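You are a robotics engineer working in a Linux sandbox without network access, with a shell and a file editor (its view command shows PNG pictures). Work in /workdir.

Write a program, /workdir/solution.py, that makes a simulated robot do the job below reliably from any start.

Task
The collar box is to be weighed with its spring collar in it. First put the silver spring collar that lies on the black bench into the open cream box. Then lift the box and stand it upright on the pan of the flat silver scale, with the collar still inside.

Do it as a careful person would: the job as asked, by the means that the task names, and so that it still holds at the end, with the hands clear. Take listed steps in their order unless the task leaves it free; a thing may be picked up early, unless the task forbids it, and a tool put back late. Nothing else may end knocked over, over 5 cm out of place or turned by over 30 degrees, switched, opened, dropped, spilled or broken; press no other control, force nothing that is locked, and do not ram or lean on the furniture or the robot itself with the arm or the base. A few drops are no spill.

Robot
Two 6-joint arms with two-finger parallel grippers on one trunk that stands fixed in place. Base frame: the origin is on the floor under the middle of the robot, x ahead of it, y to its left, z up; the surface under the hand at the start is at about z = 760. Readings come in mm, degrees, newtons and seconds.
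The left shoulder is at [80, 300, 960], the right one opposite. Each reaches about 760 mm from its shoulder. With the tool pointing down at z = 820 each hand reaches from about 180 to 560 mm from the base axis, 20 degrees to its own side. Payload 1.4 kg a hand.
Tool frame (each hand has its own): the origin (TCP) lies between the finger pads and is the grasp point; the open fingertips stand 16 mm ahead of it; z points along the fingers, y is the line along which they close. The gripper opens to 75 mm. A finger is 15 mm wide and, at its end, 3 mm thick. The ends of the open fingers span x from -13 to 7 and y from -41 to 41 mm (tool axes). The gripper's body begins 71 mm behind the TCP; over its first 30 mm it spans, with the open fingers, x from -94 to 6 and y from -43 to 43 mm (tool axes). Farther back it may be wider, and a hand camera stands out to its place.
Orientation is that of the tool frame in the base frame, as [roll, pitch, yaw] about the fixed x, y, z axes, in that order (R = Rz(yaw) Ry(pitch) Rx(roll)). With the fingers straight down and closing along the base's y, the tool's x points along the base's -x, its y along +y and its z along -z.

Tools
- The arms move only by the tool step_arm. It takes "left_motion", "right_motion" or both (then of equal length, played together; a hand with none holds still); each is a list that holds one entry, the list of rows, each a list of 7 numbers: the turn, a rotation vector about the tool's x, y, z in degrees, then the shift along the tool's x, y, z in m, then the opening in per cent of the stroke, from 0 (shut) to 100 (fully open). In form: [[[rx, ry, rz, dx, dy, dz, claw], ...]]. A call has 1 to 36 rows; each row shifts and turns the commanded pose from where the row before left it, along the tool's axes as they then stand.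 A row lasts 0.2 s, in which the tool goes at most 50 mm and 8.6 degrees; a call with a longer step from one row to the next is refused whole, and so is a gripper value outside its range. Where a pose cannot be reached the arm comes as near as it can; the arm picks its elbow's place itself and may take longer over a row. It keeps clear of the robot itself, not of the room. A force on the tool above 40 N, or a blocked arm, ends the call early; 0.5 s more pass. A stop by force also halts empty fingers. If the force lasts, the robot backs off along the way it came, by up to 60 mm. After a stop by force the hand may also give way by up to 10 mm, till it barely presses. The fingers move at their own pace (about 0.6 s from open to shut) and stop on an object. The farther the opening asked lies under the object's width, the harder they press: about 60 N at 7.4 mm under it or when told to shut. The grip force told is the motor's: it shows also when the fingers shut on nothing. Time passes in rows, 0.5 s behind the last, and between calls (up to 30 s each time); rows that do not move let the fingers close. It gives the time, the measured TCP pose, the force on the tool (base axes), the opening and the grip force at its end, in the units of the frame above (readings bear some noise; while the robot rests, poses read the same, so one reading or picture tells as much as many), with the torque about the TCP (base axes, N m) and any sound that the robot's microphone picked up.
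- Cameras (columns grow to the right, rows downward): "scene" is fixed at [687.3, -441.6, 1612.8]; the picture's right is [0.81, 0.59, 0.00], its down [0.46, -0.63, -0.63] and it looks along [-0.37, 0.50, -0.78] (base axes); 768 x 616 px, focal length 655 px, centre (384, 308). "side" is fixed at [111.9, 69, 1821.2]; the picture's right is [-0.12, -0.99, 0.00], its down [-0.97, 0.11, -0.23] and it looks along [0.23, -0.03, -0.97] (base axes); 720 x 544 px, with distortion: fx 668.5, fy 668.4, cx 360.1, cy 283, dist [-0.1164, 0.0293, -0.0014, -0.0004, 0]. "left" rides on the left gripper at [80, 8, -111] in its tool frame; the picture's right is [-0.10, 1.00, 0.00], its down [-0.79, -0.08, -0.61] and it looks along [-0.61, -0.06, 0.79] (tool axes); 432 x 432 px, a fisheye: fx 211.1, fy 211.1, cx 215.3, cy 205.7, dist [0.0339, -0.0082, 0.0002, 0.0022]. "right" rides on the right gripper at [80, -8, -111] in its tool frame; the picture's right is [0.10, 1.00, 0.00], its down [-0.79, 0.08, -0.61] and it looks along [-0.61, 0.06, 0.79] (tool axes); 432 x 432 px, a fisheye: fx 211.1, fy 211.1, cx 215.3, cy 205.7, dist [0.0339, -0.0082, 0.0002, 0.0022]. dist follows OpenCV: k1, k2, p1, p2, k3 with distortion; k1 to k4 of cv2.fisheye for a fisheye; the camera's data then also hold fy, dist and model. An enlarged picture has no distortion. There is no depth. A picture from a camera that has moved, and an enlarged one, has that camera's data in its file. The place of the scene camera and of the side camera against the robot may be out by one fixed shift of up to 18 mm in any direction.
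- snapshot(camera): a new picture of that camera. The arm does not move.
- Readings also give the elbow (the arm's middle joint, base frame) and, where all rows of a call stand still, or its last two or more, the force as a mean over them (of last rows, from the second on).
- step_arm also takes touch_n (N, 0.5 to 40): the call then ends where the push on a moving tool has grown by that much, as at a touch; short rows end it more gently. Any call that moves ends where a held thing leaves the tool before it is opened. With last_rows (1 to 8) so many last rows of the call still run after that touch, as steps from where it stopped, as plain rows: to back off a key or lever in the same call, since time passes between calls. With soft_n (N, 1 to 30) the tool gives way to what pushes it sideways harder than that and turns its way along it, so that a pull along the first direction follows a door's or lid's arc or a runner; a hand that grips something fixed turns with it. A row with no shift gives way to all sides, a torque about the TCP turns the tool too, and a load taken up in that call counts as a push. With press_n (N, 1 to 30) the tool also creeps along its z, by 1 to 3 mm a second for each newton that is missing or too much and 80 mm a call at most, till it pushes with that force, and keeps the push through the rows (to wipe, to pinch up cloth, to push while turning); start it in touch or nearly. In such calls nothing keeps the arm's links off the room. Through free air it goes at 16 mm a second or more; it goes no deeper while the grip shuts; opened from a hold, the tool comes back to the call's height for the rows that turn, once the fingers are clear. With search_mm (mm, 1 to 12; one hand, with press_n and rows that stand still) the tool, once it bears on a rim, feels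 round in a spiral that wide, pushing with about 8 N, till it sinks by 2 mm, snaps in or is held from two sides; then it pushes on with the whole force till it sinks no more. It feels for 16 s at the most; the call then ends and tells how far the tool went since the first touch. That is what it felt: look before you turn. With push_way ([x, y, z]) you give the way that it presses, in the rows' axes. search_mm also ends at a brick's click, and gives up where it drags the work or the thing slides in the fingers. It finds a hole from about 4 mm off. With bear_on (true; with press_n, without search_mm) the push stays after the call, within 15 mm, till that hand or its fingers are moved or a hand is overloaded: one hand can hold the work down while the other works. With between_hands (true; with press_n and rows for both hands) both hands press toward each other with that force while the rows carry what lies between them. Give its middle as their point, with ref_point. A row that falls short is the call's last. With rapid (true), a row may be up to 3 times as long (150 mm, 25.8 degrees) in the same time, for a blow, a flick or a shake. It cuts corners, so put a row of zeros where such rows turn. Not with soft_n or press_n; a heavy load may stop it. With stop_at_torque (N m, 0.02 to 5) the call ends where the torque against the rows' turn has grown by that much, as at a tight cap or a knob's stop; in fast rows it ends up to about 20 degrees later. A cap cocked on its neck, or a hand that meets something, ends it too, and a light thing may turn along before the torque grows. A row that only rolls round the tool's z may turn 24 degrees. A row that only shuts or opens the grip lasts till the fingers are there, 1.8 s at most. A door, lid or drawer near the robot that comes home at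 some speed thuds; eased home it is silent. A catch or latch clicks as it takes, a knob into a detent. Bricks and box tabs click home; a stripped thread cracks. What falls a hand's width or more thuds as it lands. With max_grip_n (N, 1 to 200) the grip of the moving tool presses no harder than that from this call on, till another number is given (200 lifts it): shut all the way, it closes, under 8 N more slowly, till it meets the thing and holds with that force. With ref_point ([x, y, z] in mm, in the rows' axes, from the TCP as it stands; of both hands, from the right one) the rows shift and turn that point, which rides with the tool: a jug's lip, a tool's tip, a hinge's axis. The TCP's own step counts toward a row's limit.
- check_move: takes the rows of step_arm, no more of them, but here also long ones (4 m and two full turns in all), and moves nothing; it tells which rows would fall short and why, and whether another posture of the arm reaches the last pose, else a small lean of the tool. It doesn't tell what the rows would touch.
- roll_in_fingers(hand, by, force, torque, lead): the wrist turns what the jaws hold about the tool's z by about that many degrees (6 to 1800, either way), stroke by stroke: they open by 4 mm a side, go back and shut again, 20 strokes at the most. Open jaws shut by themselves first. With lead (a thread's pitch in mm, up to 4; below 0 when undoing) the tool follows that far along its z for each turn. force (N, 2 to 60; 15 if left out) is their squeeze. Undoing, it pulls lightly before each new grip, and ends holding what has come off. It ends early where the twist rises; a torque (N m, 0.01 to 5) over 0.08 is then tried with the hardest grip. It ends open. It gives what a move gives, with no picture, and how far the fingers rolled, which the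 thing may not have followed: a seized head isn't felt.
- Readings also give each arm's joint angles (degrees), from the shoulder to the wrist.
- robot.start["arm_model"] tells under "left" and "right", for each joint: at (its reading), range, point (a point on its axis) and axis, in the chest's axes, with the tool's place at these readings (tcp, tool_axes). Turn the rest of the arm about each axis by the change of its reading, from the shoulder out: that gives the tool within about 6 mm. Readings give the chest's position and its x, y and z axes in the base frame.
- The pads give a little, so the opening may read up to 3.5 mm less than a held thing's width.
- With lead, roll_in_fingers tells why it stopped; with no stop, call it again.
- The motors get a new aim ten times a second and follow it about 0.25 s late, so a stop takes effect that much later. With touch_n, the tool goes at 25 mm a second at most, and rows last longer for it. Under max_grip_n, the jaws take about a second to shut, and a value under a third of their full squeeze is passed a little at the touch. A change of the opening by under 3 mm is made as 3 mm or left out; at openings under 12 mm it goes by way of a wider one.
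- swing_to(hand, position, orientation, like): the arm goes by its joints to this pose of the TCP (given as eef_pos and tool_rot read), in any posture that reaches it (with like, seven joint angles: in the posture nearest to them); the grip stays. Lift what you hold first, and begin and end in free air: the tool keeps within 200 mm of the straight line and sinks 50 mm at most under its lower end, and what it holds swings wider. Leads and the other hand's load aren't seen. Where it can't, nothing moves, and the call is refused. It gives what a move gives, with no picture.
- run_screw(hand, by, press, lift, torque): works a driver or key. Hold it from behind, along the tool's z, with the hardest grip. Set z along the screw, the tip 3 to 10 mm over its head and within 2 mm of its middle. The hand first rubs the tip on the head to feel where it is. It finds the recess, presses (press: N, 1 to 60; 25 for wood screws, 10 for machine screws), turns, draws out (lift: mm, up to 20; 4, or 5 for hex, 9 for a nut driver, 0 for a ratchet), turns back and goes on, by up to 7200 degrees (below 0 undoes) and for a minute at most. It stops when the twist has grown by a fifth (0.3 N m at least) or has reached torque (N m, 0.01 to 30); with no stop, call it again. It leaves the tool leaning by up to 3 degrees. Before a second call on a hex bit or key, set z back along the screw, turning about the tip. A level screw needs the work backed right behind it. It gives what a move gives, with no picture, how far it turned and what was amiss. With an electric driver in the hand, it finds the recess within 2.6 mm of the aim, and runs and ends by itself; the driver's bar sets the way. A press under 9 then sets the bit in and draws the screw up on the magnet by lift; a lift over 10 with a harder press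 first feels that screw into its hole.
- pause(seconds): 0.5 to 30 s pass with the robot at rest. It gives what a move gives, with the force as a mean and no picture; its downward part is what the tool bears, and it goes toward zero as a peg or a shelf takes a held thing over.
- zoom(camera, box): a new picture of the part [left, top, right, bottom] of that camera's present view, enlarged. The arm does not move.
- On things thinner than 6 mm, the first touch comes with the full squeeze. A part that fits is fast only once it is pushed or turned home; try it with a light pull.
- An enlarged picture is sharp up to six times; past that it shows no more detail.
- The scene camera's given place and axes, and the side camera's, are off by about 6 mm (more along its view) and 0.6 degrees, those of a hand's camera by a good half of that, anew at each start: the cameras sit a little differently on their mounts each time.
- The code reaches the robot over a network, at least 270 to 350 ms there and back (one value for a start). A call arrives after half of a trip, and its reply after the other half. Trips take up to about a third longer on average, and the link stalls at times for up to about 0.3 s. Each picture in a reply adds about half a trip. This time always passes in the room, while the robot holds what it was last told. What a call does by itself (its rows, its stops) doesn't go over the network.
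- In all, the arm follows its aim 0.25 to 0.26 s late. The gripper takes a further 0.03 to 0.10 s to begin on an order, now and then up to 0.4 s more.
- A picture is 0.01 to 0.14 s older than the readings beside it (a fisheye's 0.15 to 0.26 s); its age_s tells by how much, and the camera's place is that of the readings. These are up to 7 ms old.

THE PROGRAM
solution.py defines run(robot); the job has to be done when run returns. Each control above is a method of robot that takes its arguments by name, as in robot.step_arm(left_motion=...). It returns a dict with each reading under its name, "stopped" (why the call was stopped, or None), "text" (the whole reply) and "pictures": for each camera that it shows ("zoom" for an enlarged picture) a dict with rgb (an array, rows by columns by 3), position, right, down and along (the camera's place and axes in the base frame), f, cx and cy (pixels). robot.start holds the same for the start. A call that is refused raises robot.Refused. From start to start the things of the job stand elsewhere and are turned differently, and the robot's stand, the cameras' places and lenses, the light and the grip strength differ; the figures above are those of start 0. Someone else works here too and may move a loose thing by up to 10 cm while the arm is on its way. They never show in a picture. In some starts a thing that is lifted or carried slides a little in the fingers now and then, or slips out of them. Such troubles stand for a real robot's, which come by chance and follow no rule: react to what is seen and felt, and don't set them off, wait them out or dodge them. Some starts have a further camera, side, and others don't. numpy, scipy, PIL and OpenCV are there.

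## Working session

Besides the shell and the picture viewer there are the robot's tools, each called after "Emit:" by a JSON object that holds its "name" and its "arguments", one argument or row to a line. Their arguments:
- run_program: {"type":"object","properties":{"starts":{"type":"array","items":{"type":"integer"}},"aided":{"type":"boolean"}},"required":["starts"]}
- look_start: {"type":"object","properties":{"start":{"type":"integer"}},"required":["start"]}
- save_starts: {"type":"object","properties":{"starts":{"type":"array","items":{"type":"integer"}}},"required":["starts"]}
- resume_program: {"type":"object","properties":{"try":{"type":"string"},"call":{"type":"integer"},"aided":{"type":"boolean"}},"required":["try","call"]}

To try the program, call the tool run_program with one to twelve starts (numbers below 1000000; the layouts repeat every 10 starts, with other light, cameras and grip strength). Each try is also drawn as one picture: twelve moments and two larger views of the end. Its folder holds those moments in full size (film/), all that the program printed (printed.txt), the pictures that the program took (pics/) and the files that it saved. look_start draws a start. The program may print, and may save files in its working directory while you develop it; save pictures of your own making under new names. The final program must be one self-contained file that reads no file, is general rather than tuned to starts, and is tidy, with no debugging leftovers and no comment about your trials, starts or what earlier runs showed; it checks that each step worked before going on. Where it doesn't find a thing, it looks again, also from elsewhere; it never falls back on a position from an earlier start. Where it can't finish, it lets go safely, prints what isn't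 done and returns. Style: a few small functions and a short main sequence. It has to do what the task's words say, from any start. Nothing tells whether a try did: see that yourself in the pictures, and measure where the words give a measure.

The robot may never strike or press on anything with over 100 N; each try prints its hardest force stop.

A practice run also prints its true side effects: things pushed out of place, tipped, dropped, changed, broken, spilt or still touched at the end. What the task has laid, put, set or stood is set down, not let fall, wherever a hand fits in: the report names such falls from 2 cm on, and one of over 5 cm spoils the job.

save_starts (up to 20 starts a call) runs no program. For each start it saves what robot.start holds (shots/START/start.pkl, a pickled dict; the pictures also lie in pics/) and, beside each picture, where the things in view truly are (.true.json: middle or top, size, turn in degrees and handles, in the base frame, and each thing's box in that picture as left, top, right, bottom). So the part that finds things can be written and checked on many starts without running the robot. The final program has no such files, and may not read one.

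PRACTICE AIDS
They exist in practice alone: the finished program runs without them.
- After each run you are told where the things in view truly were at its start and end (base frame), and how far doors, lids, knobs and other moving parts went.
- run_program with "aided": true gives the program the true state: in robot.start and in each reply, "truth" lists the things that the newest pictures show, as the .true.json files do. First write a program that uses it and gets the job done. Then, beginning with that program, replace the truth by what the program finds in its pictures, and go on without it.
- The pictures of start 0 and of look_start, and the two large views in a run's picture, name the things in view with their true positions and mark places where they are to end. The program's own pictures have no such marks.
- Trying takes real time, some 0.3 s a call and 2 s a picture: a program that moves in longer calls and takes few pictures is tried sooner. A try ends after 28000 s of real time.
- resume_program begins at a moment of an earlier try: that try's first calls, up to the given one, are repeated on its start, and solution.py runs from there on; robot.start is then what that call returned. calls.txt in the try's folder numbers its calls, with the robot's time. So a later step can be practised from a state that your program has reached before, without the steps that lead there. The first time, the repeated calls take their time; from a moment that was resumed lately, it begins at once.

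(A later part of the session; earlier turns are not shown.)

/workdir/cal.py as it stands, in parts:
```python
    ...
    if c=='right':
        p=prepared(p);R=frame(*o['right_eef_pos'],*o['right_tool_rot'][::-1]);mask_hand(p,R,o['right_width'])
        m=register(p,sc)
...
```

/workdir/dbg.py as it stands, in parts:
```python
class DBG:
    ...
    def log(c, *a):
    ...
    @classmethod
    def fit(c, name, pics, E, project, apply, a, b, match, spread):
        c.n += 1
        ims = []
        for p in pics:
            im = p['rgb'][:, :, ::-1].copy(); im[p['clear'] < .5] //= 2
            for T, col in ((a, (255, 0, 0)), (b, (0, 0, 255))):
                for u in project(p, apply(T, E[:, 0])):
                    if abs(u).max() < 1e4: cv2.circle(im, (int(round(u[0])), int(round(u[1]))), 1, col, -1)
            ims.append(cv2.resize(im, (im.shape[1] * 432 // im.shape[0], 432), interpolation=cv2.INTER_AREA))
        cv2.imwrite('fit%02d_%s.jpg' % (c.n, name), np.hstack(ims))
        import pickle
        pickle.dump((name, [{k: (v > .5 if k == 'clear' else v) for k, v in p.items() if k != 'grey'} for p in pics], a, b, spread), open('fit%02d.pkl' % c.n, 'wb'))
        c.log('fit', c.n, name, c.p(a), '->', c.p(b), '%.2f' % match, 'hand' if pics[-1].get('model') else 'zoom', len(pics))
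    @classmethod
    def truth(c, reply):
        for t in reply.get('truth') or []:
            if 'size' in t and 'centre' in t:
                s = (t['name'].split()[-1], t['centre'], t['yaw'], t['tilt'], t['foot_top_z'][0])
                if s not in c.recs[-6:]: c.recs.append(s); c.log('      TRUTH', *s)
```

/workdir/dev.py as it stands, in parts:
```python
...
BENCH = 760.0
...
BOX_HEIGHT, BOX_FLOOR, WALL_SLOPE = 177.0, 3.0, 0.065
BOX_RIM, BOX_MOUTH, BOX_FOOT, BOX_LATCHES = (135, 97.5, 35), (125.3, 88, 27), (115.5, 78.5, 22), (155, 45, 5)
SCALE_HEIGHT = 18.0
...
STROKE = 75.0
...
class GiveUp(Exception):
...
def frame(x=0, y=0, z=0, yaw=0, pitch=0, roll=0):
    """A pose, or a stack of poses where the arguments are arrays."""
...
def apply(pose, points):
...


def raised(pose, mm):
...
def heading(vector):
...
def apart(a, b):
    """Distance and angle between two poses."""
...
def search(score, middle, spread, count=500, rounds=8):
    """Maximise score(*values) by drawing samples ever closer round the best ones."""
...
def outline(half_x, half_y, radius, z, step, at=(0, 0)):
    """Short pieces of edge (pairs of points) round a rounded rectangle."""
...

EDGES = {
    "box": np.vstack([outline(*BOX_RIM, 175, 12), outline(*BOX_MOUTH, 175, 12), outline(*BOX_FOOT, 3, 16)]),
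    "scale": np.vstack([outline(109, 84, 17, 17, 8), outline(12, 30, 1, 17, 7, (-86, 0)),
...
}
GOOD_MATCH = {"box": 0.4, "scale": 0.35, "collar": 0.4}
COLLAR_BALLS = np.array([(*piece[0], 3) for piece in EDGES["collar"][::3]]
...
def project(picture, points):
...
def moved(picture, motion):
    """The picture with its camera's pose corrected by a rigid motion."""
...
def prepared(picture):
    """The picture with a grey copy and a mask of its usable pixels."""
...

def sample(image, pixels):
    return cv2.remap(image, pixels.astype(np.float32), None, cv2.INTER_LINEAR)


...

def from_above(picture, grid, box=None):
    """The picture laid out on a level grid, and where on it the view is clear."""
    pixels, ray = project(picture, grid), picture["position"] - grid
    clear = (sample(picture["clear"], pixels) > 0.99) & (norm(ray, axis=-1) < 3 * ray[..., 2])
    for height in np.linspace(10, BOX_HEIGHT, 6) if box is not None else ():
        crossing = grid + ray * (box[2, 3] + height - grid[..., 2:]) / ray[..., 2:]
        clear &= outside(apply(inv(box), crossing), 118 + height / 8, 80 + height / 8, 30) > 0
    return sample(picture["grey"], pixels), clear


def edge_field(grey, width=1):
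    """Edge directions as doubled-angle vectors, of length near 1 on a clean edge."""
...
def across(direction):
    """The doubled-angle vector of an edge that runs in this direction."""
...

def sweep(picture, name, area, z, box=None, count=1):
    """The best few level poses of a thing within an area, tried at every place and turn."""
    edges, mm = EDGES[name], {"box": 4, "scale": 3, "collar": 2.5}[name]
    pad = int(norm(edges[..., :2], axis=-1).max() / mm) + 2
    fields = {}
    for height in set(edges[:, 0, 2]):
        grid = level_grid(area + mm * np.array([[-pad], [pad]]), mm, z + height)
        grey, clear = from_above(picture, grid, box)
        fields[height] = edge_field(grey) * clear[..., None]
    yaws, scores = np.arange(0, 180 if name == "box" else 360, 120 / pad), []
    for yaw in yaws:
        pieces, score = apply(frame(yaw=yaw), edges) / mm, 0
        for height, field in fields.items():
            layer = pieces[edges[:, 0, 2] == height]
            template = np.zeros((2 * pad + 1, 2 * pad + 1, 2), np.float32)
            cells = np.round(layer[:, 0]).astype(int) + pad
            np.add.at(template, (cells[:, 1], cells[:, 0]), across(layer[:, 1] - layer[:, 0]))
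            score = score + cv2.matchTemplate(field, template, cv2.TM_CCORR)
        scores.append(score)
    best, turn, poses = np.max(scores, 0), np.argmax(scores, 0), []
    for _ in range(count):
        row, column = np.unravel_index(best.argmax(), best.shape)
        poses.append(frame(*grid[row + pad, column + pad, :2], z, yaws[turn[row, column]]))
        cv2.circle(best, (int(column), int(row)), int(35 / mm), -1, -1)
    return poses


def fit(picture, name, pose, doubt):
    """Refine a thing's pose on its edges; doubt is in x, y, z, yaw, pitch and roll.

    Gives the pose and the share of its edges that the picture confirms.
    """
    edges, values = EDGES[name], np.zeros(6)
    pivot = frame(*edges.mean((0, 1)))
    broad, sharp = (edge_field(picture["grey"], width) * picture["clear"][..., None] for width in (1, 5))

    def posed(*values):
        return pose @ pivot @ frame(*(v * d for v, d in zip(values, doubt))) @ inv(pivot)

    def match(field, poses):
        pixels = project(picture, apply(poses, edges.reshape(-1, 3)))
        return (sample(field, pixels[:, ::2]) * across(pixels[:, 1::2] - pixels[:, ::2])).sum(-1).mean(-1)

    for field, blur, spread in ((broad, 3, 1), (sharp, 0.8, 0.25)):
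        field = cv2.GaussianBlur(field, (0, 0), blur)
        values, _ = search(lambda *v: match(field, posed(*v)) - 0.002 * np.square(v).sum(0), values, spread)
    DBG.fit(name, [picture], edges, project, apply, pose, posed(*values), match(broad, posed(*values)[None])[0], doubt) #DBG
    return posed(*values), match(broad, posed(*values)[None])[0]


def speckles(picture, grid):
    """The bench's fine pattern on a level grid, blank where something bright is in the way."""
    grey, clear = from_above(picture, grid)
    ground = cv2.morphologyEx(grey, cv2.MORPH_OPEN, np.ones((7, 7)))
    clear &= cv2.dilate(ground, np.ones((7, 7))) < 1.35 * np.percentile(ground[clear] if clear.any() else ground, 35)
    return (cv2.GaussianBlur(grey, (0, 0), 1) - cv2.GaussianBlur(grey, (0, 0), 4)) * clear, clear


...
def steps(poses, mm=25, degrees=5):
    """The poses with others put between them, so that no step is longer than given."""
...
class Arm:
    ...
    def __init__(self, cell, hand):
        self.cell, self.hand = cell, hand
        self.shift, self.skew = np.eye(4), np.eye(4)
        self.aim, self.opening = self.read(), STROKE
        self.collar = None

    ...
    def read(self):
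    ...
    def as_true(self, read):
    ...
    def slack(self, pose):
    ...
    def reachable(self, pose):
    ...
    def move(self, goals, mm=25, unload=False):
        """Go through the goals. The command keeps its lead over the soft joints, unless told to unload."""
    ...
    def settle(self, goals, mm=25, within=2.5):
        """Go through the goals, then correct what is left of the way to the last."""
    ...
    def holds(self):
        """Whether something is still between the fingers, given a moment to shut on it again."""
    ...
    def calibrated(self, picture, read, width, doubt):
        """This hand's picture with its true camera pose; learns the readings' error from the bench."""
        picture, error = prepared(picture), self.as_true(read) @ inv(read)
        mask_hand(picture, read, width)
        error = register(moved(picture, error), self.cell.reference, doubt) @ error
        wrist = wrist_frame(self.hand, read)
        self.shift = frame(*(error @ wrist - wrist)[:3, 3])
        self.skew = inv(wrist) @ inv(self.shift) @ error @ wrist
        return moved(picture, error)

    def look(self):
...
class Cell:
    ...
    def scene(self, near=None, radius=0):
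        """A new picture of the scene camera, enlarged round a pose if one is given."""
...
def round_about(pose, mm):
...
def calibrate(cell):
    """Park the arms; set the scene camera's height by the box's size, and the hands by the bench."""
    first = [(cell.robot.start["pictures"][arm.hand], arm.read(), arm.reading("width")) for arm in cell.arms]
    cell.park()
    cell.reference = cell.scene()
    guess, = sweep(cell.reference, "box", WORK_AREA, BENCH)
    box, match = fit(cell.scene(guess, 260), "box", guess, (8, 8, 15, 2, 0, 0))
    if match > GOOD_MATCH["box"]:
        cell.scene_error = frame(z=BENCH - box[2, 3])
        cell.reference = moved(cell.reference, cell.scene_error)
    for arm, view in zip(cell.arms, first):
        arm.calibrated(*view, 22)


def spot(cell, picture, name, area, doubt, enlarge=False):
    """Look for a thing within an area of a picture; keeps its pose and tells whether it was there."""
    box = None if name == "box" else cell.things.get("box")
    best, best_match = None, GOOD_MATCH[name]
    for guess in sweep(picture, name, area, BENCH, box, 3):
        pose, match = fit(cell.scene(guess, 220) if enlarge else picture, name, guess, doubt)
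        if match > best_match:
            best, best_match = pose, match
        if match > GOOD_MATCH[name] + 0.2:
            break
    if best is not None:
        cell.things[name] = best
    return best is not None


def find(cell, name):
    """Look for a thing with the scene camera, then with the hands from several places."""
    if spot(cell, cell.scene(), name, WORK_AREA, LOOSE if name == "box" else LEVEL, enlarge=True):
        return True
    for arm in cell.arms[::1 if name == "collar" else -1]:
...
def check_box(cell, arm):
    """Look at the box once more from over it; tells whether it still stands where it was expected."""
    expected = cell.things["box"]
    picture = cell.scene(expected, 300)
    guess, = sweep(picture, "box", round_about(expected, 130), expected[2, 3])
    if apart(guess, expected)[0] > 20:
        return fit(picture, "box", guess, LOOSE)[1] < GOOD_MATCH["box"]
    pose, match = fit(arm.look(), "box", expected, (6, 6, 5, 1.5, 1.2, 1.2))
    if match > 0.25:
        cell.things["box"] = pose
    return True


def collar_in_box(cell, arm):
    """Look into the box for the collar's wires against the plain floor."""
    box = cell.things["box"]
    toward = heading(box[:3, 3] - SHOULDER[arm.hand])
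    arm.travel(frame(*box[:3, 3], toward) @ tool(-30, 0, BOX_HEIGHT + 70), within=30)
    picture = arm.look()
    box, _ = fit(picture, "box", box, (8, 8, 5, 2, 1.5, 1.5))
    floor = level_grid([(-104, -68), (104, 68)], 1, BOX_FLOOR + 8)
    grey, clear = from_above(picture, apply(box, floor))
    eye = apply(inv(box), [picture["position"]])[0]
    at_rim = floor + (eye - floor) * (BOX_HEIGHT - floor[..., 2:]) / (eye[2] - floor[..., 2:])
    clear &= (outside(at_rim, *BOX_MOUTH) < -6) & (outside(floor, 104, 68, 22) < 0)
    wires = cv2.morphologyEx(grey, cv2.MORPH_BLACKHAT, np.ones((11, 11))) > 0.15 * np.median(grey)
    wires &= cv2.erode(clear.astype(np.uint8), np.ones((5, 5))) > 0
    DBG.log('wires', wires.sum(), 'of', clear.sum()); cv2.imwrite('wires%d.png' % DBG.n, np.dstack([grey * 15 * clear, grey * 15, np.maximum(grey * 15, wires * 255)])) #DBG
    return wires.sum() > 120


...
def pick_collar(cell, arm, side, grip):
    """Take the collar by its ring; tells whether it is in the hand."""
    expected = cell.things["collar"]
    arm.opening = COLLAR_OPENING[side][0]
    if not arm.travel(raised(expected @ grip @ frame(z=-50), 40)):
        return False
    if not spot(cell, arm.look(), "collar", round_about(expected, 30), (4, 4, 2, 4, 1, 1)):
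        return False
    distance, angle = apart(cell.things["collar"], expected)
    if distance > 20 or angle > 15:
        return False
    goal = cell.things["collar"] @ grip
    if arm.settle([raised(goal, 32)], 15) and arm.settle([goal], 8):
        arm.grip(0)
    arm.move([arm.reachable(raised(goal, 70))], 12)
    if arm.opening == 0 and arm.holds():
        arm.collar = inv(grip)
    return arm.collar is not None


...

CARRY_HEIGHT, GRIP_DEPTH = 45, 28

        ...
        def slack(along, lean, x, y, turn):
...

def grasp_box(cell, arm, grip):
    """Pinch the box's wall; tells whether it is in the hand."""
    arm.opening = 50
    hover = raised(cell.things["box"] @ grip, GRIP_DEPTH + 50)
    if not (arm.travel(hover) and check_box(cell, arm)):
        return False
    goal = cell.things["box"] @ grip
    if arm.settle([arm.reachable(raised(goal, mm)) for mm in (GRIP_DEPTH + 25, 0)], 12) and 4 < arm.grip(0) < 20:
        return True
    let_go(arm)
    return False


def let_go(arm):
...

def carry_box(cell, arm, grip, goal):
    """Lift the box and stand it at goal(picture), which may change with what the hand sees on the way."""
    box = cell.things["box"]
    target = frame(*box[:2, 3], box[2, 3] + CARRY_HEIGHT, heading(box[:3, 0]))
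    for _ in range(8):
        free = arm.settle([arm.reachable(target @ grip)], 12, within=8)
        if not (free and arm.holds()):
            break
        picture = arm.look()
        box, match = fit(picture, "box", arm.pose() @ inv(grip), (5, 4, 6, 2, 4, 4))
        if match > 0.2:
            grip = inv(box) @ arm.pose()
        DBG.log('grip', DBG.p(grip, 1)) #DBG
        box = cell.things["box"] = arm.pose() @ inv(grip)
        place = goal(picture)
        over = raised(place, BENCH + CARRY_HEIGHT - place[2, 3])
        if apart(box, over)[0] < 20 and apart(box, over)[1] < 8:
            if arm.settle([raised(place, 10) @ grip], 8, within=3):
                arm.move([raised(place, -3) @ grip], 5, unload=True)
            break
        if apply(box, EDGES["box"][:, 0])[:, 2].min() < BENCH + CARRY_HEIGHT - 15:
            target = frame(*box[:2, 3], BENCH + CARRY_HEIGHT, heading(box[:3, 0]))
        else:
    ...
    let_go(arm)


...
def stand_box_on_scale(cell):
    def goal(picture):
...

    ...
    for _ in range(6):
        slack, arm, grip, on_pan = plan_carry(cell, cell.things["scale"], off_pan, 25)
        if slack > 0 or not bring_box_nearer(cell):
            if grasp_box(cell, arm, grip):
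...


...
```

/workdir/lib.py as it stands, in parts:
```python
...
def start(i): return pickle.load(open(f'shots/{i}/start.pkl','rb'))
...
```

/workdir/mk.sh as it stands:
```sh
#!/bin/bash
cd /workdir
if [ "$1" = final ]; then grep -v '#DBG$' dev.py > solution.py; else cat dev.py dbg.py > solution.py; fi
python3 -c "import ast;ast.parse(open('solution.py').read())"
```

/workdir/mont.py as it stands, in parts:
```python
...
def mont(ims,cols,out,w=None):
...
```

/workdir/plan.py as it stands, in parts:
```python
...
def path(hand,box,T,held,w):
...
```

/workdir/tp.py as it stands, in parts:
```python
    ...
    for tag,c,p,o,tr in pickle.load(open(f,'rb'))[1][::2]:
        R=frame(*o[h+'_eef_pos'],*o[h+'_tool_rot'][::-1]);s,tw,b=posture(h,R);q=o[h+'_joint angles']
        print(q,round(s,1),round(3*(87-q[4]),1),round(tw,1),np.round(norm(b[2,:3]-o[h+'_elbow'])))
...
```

View /workdir/v/a.png

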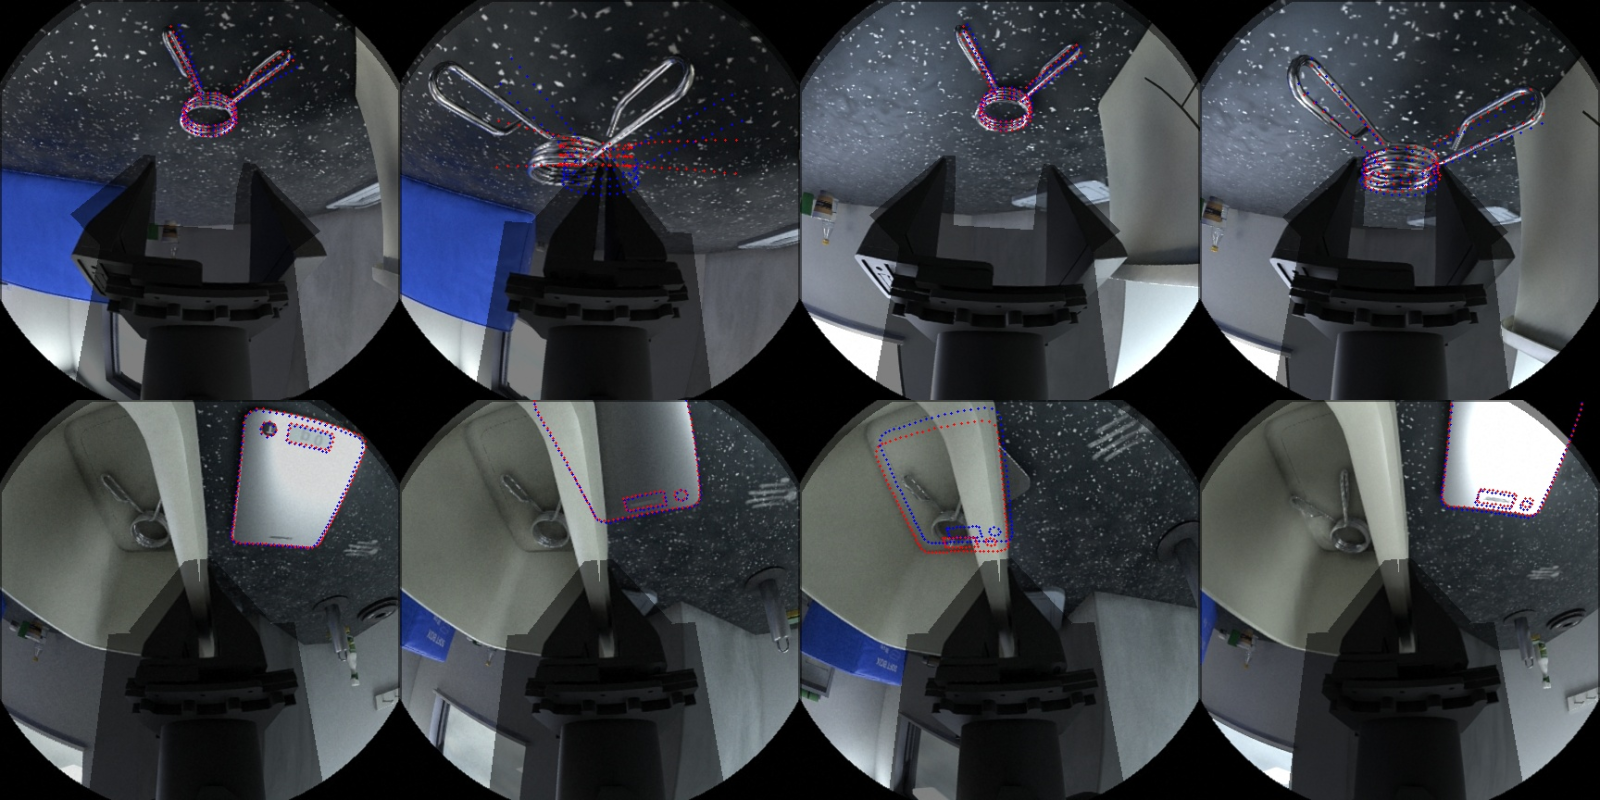

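```bash
cd /workdir && cat lib.py | head -40; cat > t/fing.py <<'E'
import sys; sys.path.insert(0,'/workdir')
import numpy as np, cv2, pickle
from lib import *
import mont
ims=[]
for h in ('left','right'):
    acc=[]
    for i in range(40):
        s=start(i); g=np.log(s['pictures'][h]['rgb'].astype(np.float32).mean(2)+4); acc.append(g)
    acc=np.array(acc)
    for g in (np.median(acc,0),acc[1],acc[7]):
        c=g[140:340,60:380]; c=((c-np.log(6))/(np.log(110)-np.log(6))*255).clip(0,255).astype(np.uint8)
        ims.append(cv2.resize(c,None,fx=1.7,fy=1.7,interpolation=cv2.INTER_CUBIC))
mont.mont(ims,3,'v/a.png')
E
python3 t/fing.py
```

```text
import numpy as np,cv2,pickle,json,glob
from mont import mont
def project(cam,pts):
    d=np.asarray(pts,float)-cam['position']
    x,y,z=d@cam['right'],d@cam['down'],d@cam['along']
    k=cam.get('dist')
    if cam.get('model')=='fisheye':
        r=np.hypot(x,y)+1e-9;t=np.arctan2(r,z);t2=t*t
        s=t*(1+t2*(k[0]+t2*(k[1]+t2*(k[2]+t2*k[3]))))/r
        u,v=x*s,y*s
    else:
        u,v=x/z,y/z
        if k is not None:
            r2=u*u+v*v;s=1+r2*(k[0]+r2*(k[1]+r2*k[4]))
            u,v=u*s+2*k[2]*u*v+k[3]*(r2+2*u*u),v*s+k[2]*(r2+2*v*v)+2*k[3]*u*v
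    return np.stack([cam['cx']+cam['f']*u,cam['cy']+cam.get('fy',cam['f'])*v],-1)
def truth(i):
    T={}
    for f in glob.glob(f'shots/{i}/pics/*.true.json'):
        for t in json.load(open(f))['things']:
            T[t['name']+('_top' if 'top' in t else '')]=t
    return T
def start(i): return pickle.load(open(f'shots/{i}/start.pkl','rb'))
def rect(cam,c,yaw,z,hx,hy,res,grid=10):
    u,v=np.meshgrid(np.arange(-hx,hx+1e-6,res),np.arange(hy,-hy-1e-6,-res))
    a=np.radians(yaw)
    P=np.stack([c[0]+u*np.cos(a)-v*np.sin(a),c[1]+u*np.sin(a)+v*np.cos(a),u*0+z],-1)
    m=project(cam,P).astype(np.float32)
    im=cv2.remap(cam['rgb'][:,:,::-1],m,None,cv2.INTER_CUBIC)
    if grid:
        for g in range(-(hx//grid)*grid,hx+1,grid):
            for h in range(-(hy//grid)*grid,hy+1,grid):
                cv2.circle(im,(int((g+hx)/res),int((hy-h)/res)),2 if g%50==0 and h%50==0 else 1,(0,0,255) if g==0 or h==0 else (0,200,0),-1)
    return im
```

View /workdir/v/a.png

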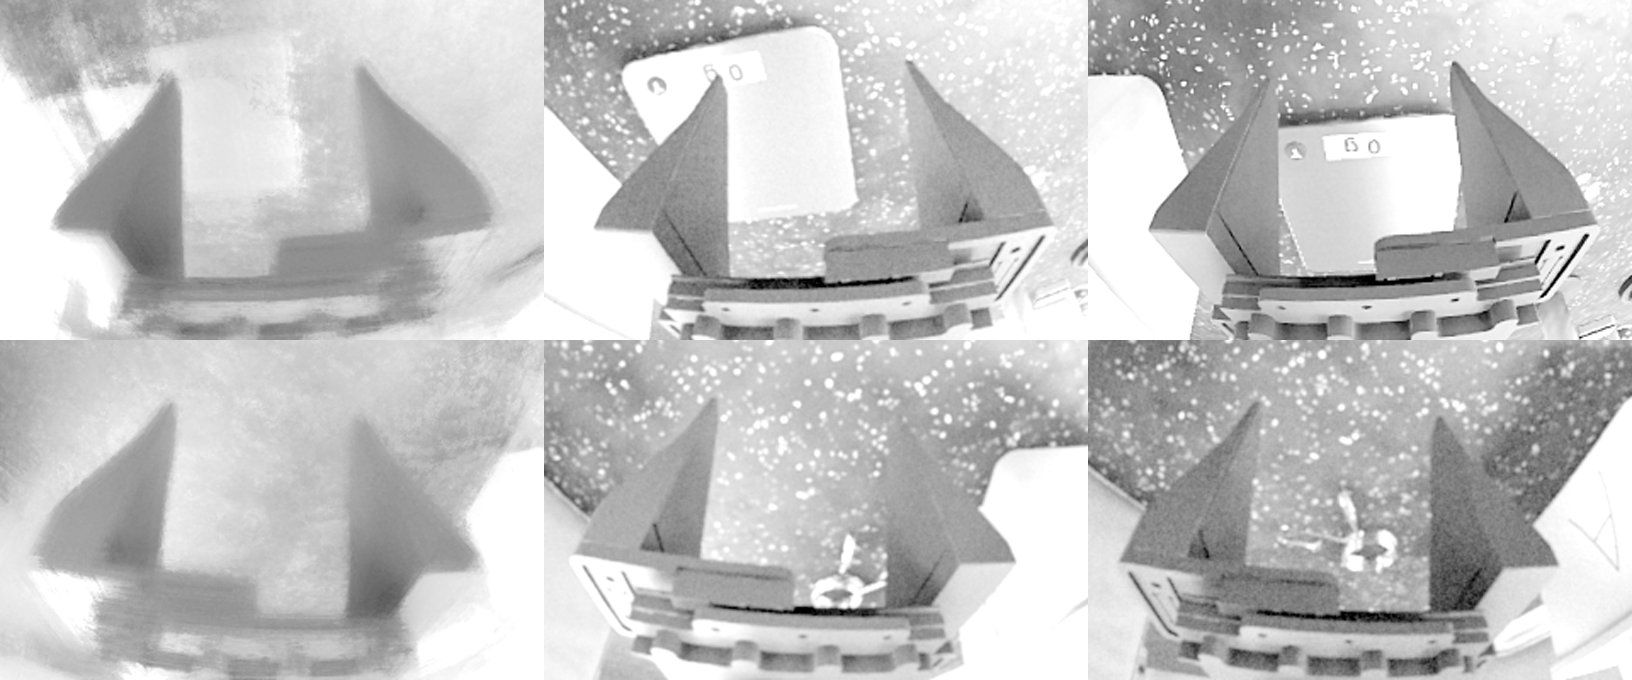

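```bash
cd /workdir && cat > t/fing2.py <<'E'
import sys; sys.path.insert(0,'/workdir')
import numpy as np, cv2, pickle
from lib import start, mont
src=''.join(l for l in open('/workdir/dev.py') if not l.rstrip().endswith('#DBG'))
exec(src)
from scipy.optimize import minimize
def polyline(pts,step=4):
    out=[]
    for a,b in zip(pts,pts[1:]):
        a,b=np.array(a,float),np.array(b,float); L=norm(b-a); n=10
        s=((np.arange(n)+.5)/n*L)[:,None]+[0,1]
        out.append(a+s[...,None]/L*(b-a))
    return np.vstack(out)
def model(p):
    inner=[(p[0],37.5,p[1]),(p[2],37.5,p[3])]
    outer=[(7,p[4],16),(7,p[5],p[6]),(7,p[7],p[8]),(7,p[9],p[10]),(7,48,p[11])]
    E=np.vstack([polyline(inner),polyline(outer)])
    return np.vstack([E,E*[1,-1,1]])
pics=[]
for h in ('left','right'):
    for i in range(40):
        s=start(i); p=prepared(s['pictures'][h]); T=frame(*s[h+'_eef_pos'],*s[h+'_tool_rot'][::-1])
        p=moved(p,inv(T)); p['hand']=h
        p['grey']=np.log(p['rgb'].astype(np.float32).mean(2)+4)*3
        p['F']=[cv2.GaussianBlur(edge_field(p['grey'],w),(0,0),b) for w,b in ((1,2.5),(5,.8))]
        pics.append(p)
def backproj(p,uv,axis,val):
    from scipy.optimize import least_squares
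    def f(q):
        X=np.insert(q,axis,val); return project(p,X)-uv
    return np.insert(least_squares(f,[0,0] if axis==1 else [40*np.sign(uv[0]-215),-10]).x,axis,val).round(1)
U=lambda x,y:np.array([x/1.7+60,y/1.7+140])
p=pics[0]
print([backproj(p,U(*q),1,-37.5) for q in ((179,85),(181,270))],[backproj(p,U(*q),0,7) for q in ((174,76),(150,112),(70,195),(54,230),(105,233))])
print([backproj(p,U(*q),1,37.5) for q in ((357,70),(372,225))],[backproj(p,U(*q),0,7) for q in ((363,62),(395,100),(475,175),(495,220),(440,230))])
pickle.dump(pics,open('/tmp/fp.pkl','wb'))
E
python3 t/fing2.py
```

```text
[array([ -0.8, -37.5,  19.2]), array([-46.2, -37.5, -44.6])] [array([  7. , -36.8,  14.2]), array([  7. , -41.1,  -9.7]), array([  7. , -58.4, -48.8]), array([  7. , -58.7, -62. ]), array([  7. , -41.4, -62.1])]
[array([ 6.2, 37.5,  8.4]), array([-33.5,  37.5, -36.4])] [array([ 7., 41., 13.]), array([  7. ,  46.4, -13.8]), array([  7. ,  60.2, -51.1]), array([  7. ,  59.6, -66.7]), array([  7. ,  43.6, -66.7])]
```

```bash
cd /workdir && cat >> t/fing2.py <<'E'
def match(p,k,E,poses):
    px=project(p,apply(poses,E.reshape(-1,3)))
    return (sample(p['F'][k],px[:,::2])*across(px[:,1::2]-px[:,::2])).sum(-1).mean(-1)
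def fitp(p,E,D=(3,3,3,0,0,0)):
    v=np.zeros(6)
    for k,sp in ((0,1),(1,.25)):
        v,sc=search(lambda *v:match(p,k,E,frame(*(a*d for a,d in zip(v,D))))-.002*np.square(v).sum(0),v,sp,200,6)
    return v*D,sc
P=np.array([-3,13,-42,-42,39,43.5,-12,59,-50,59,-64,-64.])
for it in range(4):
    E=model(P); R=[fitp(p,E) for p in pics]; V=np.array([r[0] for r in R])
    print(it,P.round(1),'sc',np.percentile([r[1] for r in R],[0,10,50]).round(2),'mean',V[:40].mean(0)[:3].round(1),V[40:].mean(0)[:3].round(1),'sd',V.std(0)[:3].round(1))
    Vc=V-V.mean(0)
    def sc(*q):
        Q=np.array(q).T; Es=np.array([model(x) for x in Q]); tot=0
        for p,v in zip(pics,Vc):
            px=project(p,Es.reshape(len(Q),-1,3)+v[:3])
            tot=tot+(sample(p['F'][1 if it else 0],px[:,::2])*across(px[:,1::2]-px[:,::2])).sum(-1).mean(-1)
        return tot/80-.0003*np.square(Q-P).sum(1)
    P,s=search(sc,P,2 if it<2 else 1,300,10)
print(P.round(1),s)
ims=[]
for j in (1,7,12,41,47,52):
    p=pics[j]; v,s=fitp(p,model(P)); g=p['grey']/3
    c=((g-np.log(6))/(np.log(110)-np.log(6))*255).clip(0,255).astype(np.uint8)
    c=cv2.cvtColor(cv2.resize(c[140:340,60:380],None,fx=1.7,fy=1.7,interpolation=cv2.INTER_CUBIC),cv2.COLOR_GRAY2BGR)
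    for off,col in ((0,(255,0,0)),(v[:3],(0,0,255))):
        for u in project(p,model(P)[:,0]+off): cv2.circle(c,(int((u[0]-60+.5)*1.7),int((u[1]-140+.5)*1.7)),1,col,-1)
    ims.append(c); print(j,v[:3].round(1),round(s,2))
mont(ims,3,'v/a.png')
E
time python3 t/fing2.py
```

```text
[array([ -0.8, -37.5,  19.2]), array([-46.2, -37.5, -44.6])] [array([  7. , -36.8,  14.2]), array([  7. , -41.1,  -9.7]), array([  7. , -58.4, -48.8]), array([  7. , -58.7, -62. ]), array([  7. , -41.4, -62.1])]
[array([ 6.2, 37.5,  8.4]), array([-33.5,  37.5, -36.4])] [array([ 7., 41., 13.]), array([  7. ,  46.4, -13.8]), array([  7. ,  60.2, -51.1]), array([  7. ,  59.6, -66.7]), array([  7. ,  43.6, -66.7])]
0 [ -3.   13.  -42.  -42.   39.   43.5 -12.   59.  -50.   59.  -64.  -64. ] sc [0.22 0.31 0.41] mean [0.1 0.1 2.2] [-0.  -0.2  1. ] sd [2.8 2.1 4. ]
1 [ -4.1  13.7 -41.8 -40.2  39.4  43.6 -12.4  59.3 -49.2  59.6 -62.3 -62.8] sc [0.23 0.33 0.44] mean [ 0.2 -0.1  0.7] [-0.2 -0.1  0.5] sd [2.9 2.1 3.9]
2 [ -5.4  14.7 -42.8 -38.5  39.3  44.  -12.7  59.6 -49.4  59.9 -61.8 -62.1] sc [0.24 0.34 0.46] mean [ 0.2 -0.2  0.1] [-0.2  0.  -0.1] sd [2.9 2.1 3.9]
3 [ -5.9  14.8 -42.7 -37.8  39.3  44.1 -13.   59.9 -50.3  60.  -61.7 -62.1] sc [0.24 0.35 0.46] mean [ 0.2 -0.2  0. ] [-0.2  0.  -0.1] sd [2.9 2.2 3.9]
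[ -6.   15.1 -42.3 -37.1  39.4  44.1 -13.   59.9 -50.5  60.1 -61.7 -62.1] 0.4462877875068307
1 [ 1.7  1.3 -0.9] 0.46
7 [-1.1  3.7  0.8] 0.43
12 [0.8 1.8 2.8] 0.5
41 [ 0.2 -1.6  2.8] 0.33
47 [-2.7 -1.8  2.6] 0.36
52 [ 1.9  1.3 -8.5] 0.36
real	0m26.343s
user	0m24.601s
sys	0m1.876s
```

View /workdir/v/a.png

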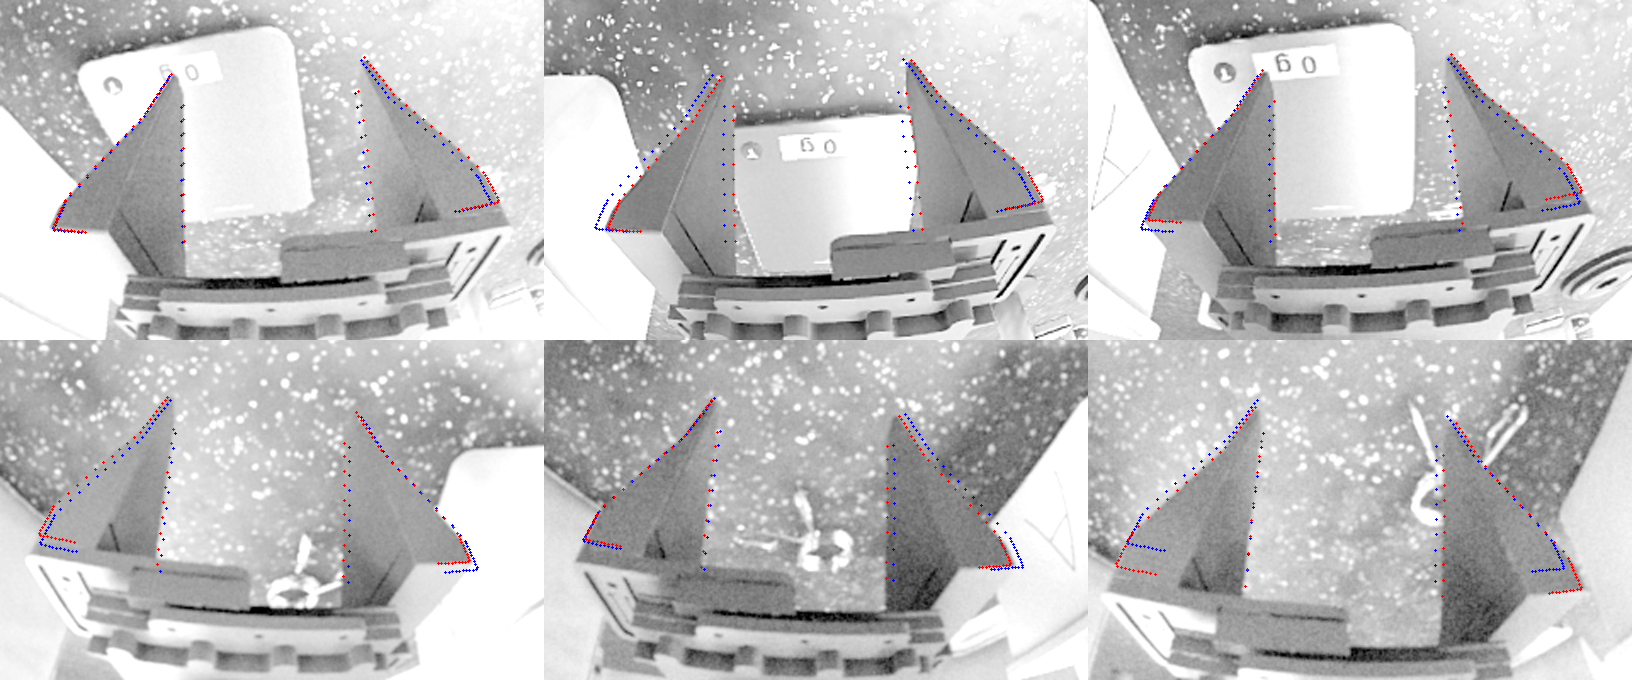

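```bash
cd /workdir && cp dev.py t/dev_v1.py && python3 - <<'E'
import re
from lib import start
print({(start(i)['left_width'],start(i)['right_width']) for i in range(40)})
s=open('dev.py').read()
def rep(a,b,n=1):
    global s
    assert s.count(a)>=1,a
    s=s.replace(a,b) if n==0 else s.replace(a,b,n)
def repfun(name,new,nxt=None):
    global s
    m=re.search(r'^def %s\(.*?(?=^\S)'%name,s[:]+'\nX',re.S|re.M) 
    a=s.index('def %s('%name); b=s.index('\n\n\n',a) if '\n\n\n' in s[a:] else len(s)
    s=s[:a]+new.strip('\n')+s[b:]
rep('''EDGES = {
''','''def strokes(corners, count):
    """Short pieces of edge along the straight lines from corner to corner."""
    start, run = np.array(corners[:-1])[:, None, None], np.diff(corners, axis=0)[:, None, None]
    share = (np.arange(count)[:, None, None] + np.array([[0.5], [0.6]])) / count
    return (start + share * run).reshape(-1, 2, 3)


FINGER = np.vstack([strokes([(-6, 37.5, 15), (-42, 37.5, -37)], 14),
                    strokes([(7, 39.4, 16), (7, 44, -13), (7, 60, -50.5), (7, 60, -62), (7, 48, -62)], 8)])
EDGES = {
    "fingers": np.vstack([FINGER, FINGER * [1, -1, 1]]),
''')
rep('''def sample(image, pixels):''','''def without_box(picture, box):
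    """The picture with the box masked out."""
    shell = np.vstack([outline(x + 5, y + 5, radius, z, 10)[:, 0] for (x, y, radius), z in
                       ((BOX_RIM, BOX_HEIGHT), (BOX_RIM, BOX_HEIGHT - 20), (BOX_LATCHES, 140), (BOX_FOOT, 0))])
    hull = cv2.convexHull(project(picture, apply(box, shell)).astype(np.int32))
    return {**picture, "clear": cv2.fillConvexPoly(picture["clear"].copy(), hull, 0)}


def sample(image, pixels):''')
repfun('from_above','''
def from_above(picture, grid):
    """The picture laid out on a level grid, and where on it the view is clear."""
    pixels, ray = project(picture, grid), picture["position"] - grid
    clear = (sample(picture["clear"], pixels) > 0.99) & (norm(ray, axis=-1) < 3 * ray[..., 2])
    return sample(picture["grey"], pixels), clear
''')
rep('''def sweep(picture, name, area, z, box=None, count=1):
    """The best few level poses of a thing within an area, tried at every place and turn."""''','''def sweep(picture, name, area, z, facing=0, count=1):
    """The best few level poses of a thing within an area; facing decides between turns that look alike."""''')
rep('from_above(picture, grid, box)','from_above(picture, grid)')
rep('''    yaws, scores = np.arange(0, 180 if name == "box" else 360, 120 / pad), []
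    for yaw in yaws:
        pieces, score = apply(frame(yaw=yaw), edges) / mm, 0
''','''    half_turn = 90 if name == "box" else 180
    yaws, scores = facing + np.arange(-half_turn, half_turn, 120 / pad), []
    for yaw in yaws:
        pieces = apply(frame(yaw=yaw), edges) / mm
        score = 0.06 * len(edges) * np.cos(np.radians(yaw - facing)) * (name == "scale")
''')
rep('''    DBG.fit(name, [picture], edges, project, apply, pose, posed(*values), match(broad, posed(*values)[None])[0], doubt) #DBG
    return posed(*values), match(broad, posed(*values)[None])[0]''','''    found = posed(*values)
    in_view = sample(picture["clear"], project(picture, apply(found, edges))).mean()
    DBG.fit(name, [picture], edges, project, apply, pose, found, match(broad, found[None])[0] / (0.4 + 0.6 * in_view), doubt, in_view) #DBG
    return found, match(broad, found[None])[0] / (0.4 + 0.6 * in_view)''')
rep('''self.shift, self.skew = np.eye(4), np.eye(4)
''','''self.shift, self.skew, self.mount = np.eye(4), np.eye(4), np.eye(4)
''')
rep('''        picture, error = prepared(picture), self.as_true(read) @ inv(read)
''','''        picture, error = moved(prepared(picture), read @ self.mount @ inv(read)), self.as_true(read) @ inv(read)
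''')
rep('''    for arm, view in zip(cell.arms, first):
        arm.calibrated(*view, 22)''','''    for arm, (picture, read, width) in zip(cell.arms, first):
        arm.mount = inv(fit(prepared(picture), "fingers", read, (3, 2.5, 4, 0, 0, 0))[0]) @ read
        arm.calibrated(picture, read, width, 22)''')
repfun('spot','''
def spot(cell, picture, name, area, doubt, enlarge=False):
    """Look for a thing within an area of a picture; keeps its pose and tells whether it was there."""
    def unblocked(view):
        return view if name == "box" or "box" not in cell.things else without_box(view, cell.things["box"])

    known = cell.things.get(name)
    guesses = sweep(unblocked(picture), name, area, BENCH, 0 if known is None else heading(known[:3, 0]), 3)
    best, best_match = None, GOOD_MATCH[name]
    for guess in guesses:
        pose, match = fit(unblocked(cell.scene(guess, 220) if enlarge else picture), name, guess, doubt)
        if match > best_match:
            best, best_match = pose, match
        if match > GOOD_MATCH[name] + 0.15:
            break
    if best is not None:
        cell.things[name] = best
    return best is not None
''')
rep('GOOD_MATCH = {"box": 0.4, "scale": 0.35, "collar": 0.4}','GOOD_MATCH = {"box": 0.45, "scale": 0.45, "collar": 0.45}')
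rep('''round_about(expected, 130), expected[2, 3])''','''round_about(expected, 130), expected[2, 3], heading(expected[:3, 0]))''')
rep('''    if arm.settle([raised(goal, 32)], 15) and arm.settle([goal], 8):
        arm.grip(0)
''','''    if all(arm.settle([raised(goal, mm)], 10, 2) for mm in (32, 22)) and arm.move([goal], 6) and arm.move([goal]):
        if arm.pose()[2, 3] < goal[2, 3] + 8 and not 48 < arm.grip(0) < 68:
            arm.grip(STROKE)
''')
repfun('carry_box','''
def carry_box(cell, arm, grip, destination):
    """Lift the box and stand it at destination(picture), which may change with what the hand sees on the way."""
    place = origin = cell.things["box"]
    target = aloft(origin)
    for _ in range(14):
        if not (arm.settle([arm.reachable(target @ grip)], 10, within=6) and arm.holds()):
            break
        picture = arm.look()
        box, match = fit(picture, "box", arm.pose() @ inv(grip), (5, 4, 6, 2, 4, 4))
        if match > 0.25:
            grip = inv(box) @ arm.pose()
        DBG.log('grip', DBG.p(grip, 1)) #DBG
        box = cell.things["box"] = arm.pose() @ inv(grip)
        place = destination(picture)
        if arm.slack(aloft(place) @ grip) < -15:
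            place = origin
        if apart(box, aloft(place))[0] < 20 and apart(box, aloft(place))[1] < 8:
            break
        sagging = apply(box, EDGES["box"][:, 0])[:, 2].min() < BENCH + SCALE_HEIGHT + 8
        target = aloft(box if sagging else steps([box, aloft(place)], 85, 30)[1])
    if arm.holds() and arm.settle([arm.reachable(raised(place, 10) @ grip)], 8, within=3):
        arm.move([arm.reachable(raised(place, -3) @ grip)], 5, unload=True)
    let_go(arm)
''')
rep('''def grasp_box(''','''def aloft(box):
    """The box's pose, level and at the height at which it is carried."""
    return frame(*box[:2, 3], BENCH + CARRY_HEIGHT, heading(box[:3, 0]))


def grasp_box(''')
rep('CARRY_HEIGHT, GRIP_DEPTH = 45, 28','CARRY_HEIGHT, GRIP_DEPTH = 40, 28')
rep('if slack > 0 or not bring','if slack > 8 or not bring')
rep('np.maximum(grey * 15, wires * 255)]))','np.maximum(grey * 15, wires * 255)]).astype(np.uint8))')
open('dev.py','w').write(s)
d=open('dbg.py').read()
d=d.replace("match, spread):","match, spread, vis):").replace("'%.2f' % match, 'hand' if pics[-1].get('model') else 'zoom', len(pics))","'%.2f' % match, 'hand' if pics[-1].get('model') else 'zoom', 'vis %.2f' % vis)")
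d=d.replace("if 'size' in t and 'centre' in t:","if 'size' in t and 'centre' in t and t['name'].split()[-1] in ('box', 'collar', 'scale') and 'soft' not in t['name']:")
open('dbg.py','w').write(d)
E
./mk.sh dev; grep -n "sweep(" dev.py
```

```text
{(75.2, 75.2), (75.1, 75.1), (74.9, 74.9), (75.0, 75.0)}
223:def sweep(picture, name, area, z, facing=0, count=1):
577:    guess, = sweep(cell.reference, "box", WORK_AREA, BENCH)
593:    guesses = sweep(unblocked(picture), name, area, BENCH, 0 if known is None else heading(known[:3, 0]), 3)
635:    guess, = sweep(picture, "box", round_about(expected, 130), expected[2, 3], heading(expected[:3, 0]))
```

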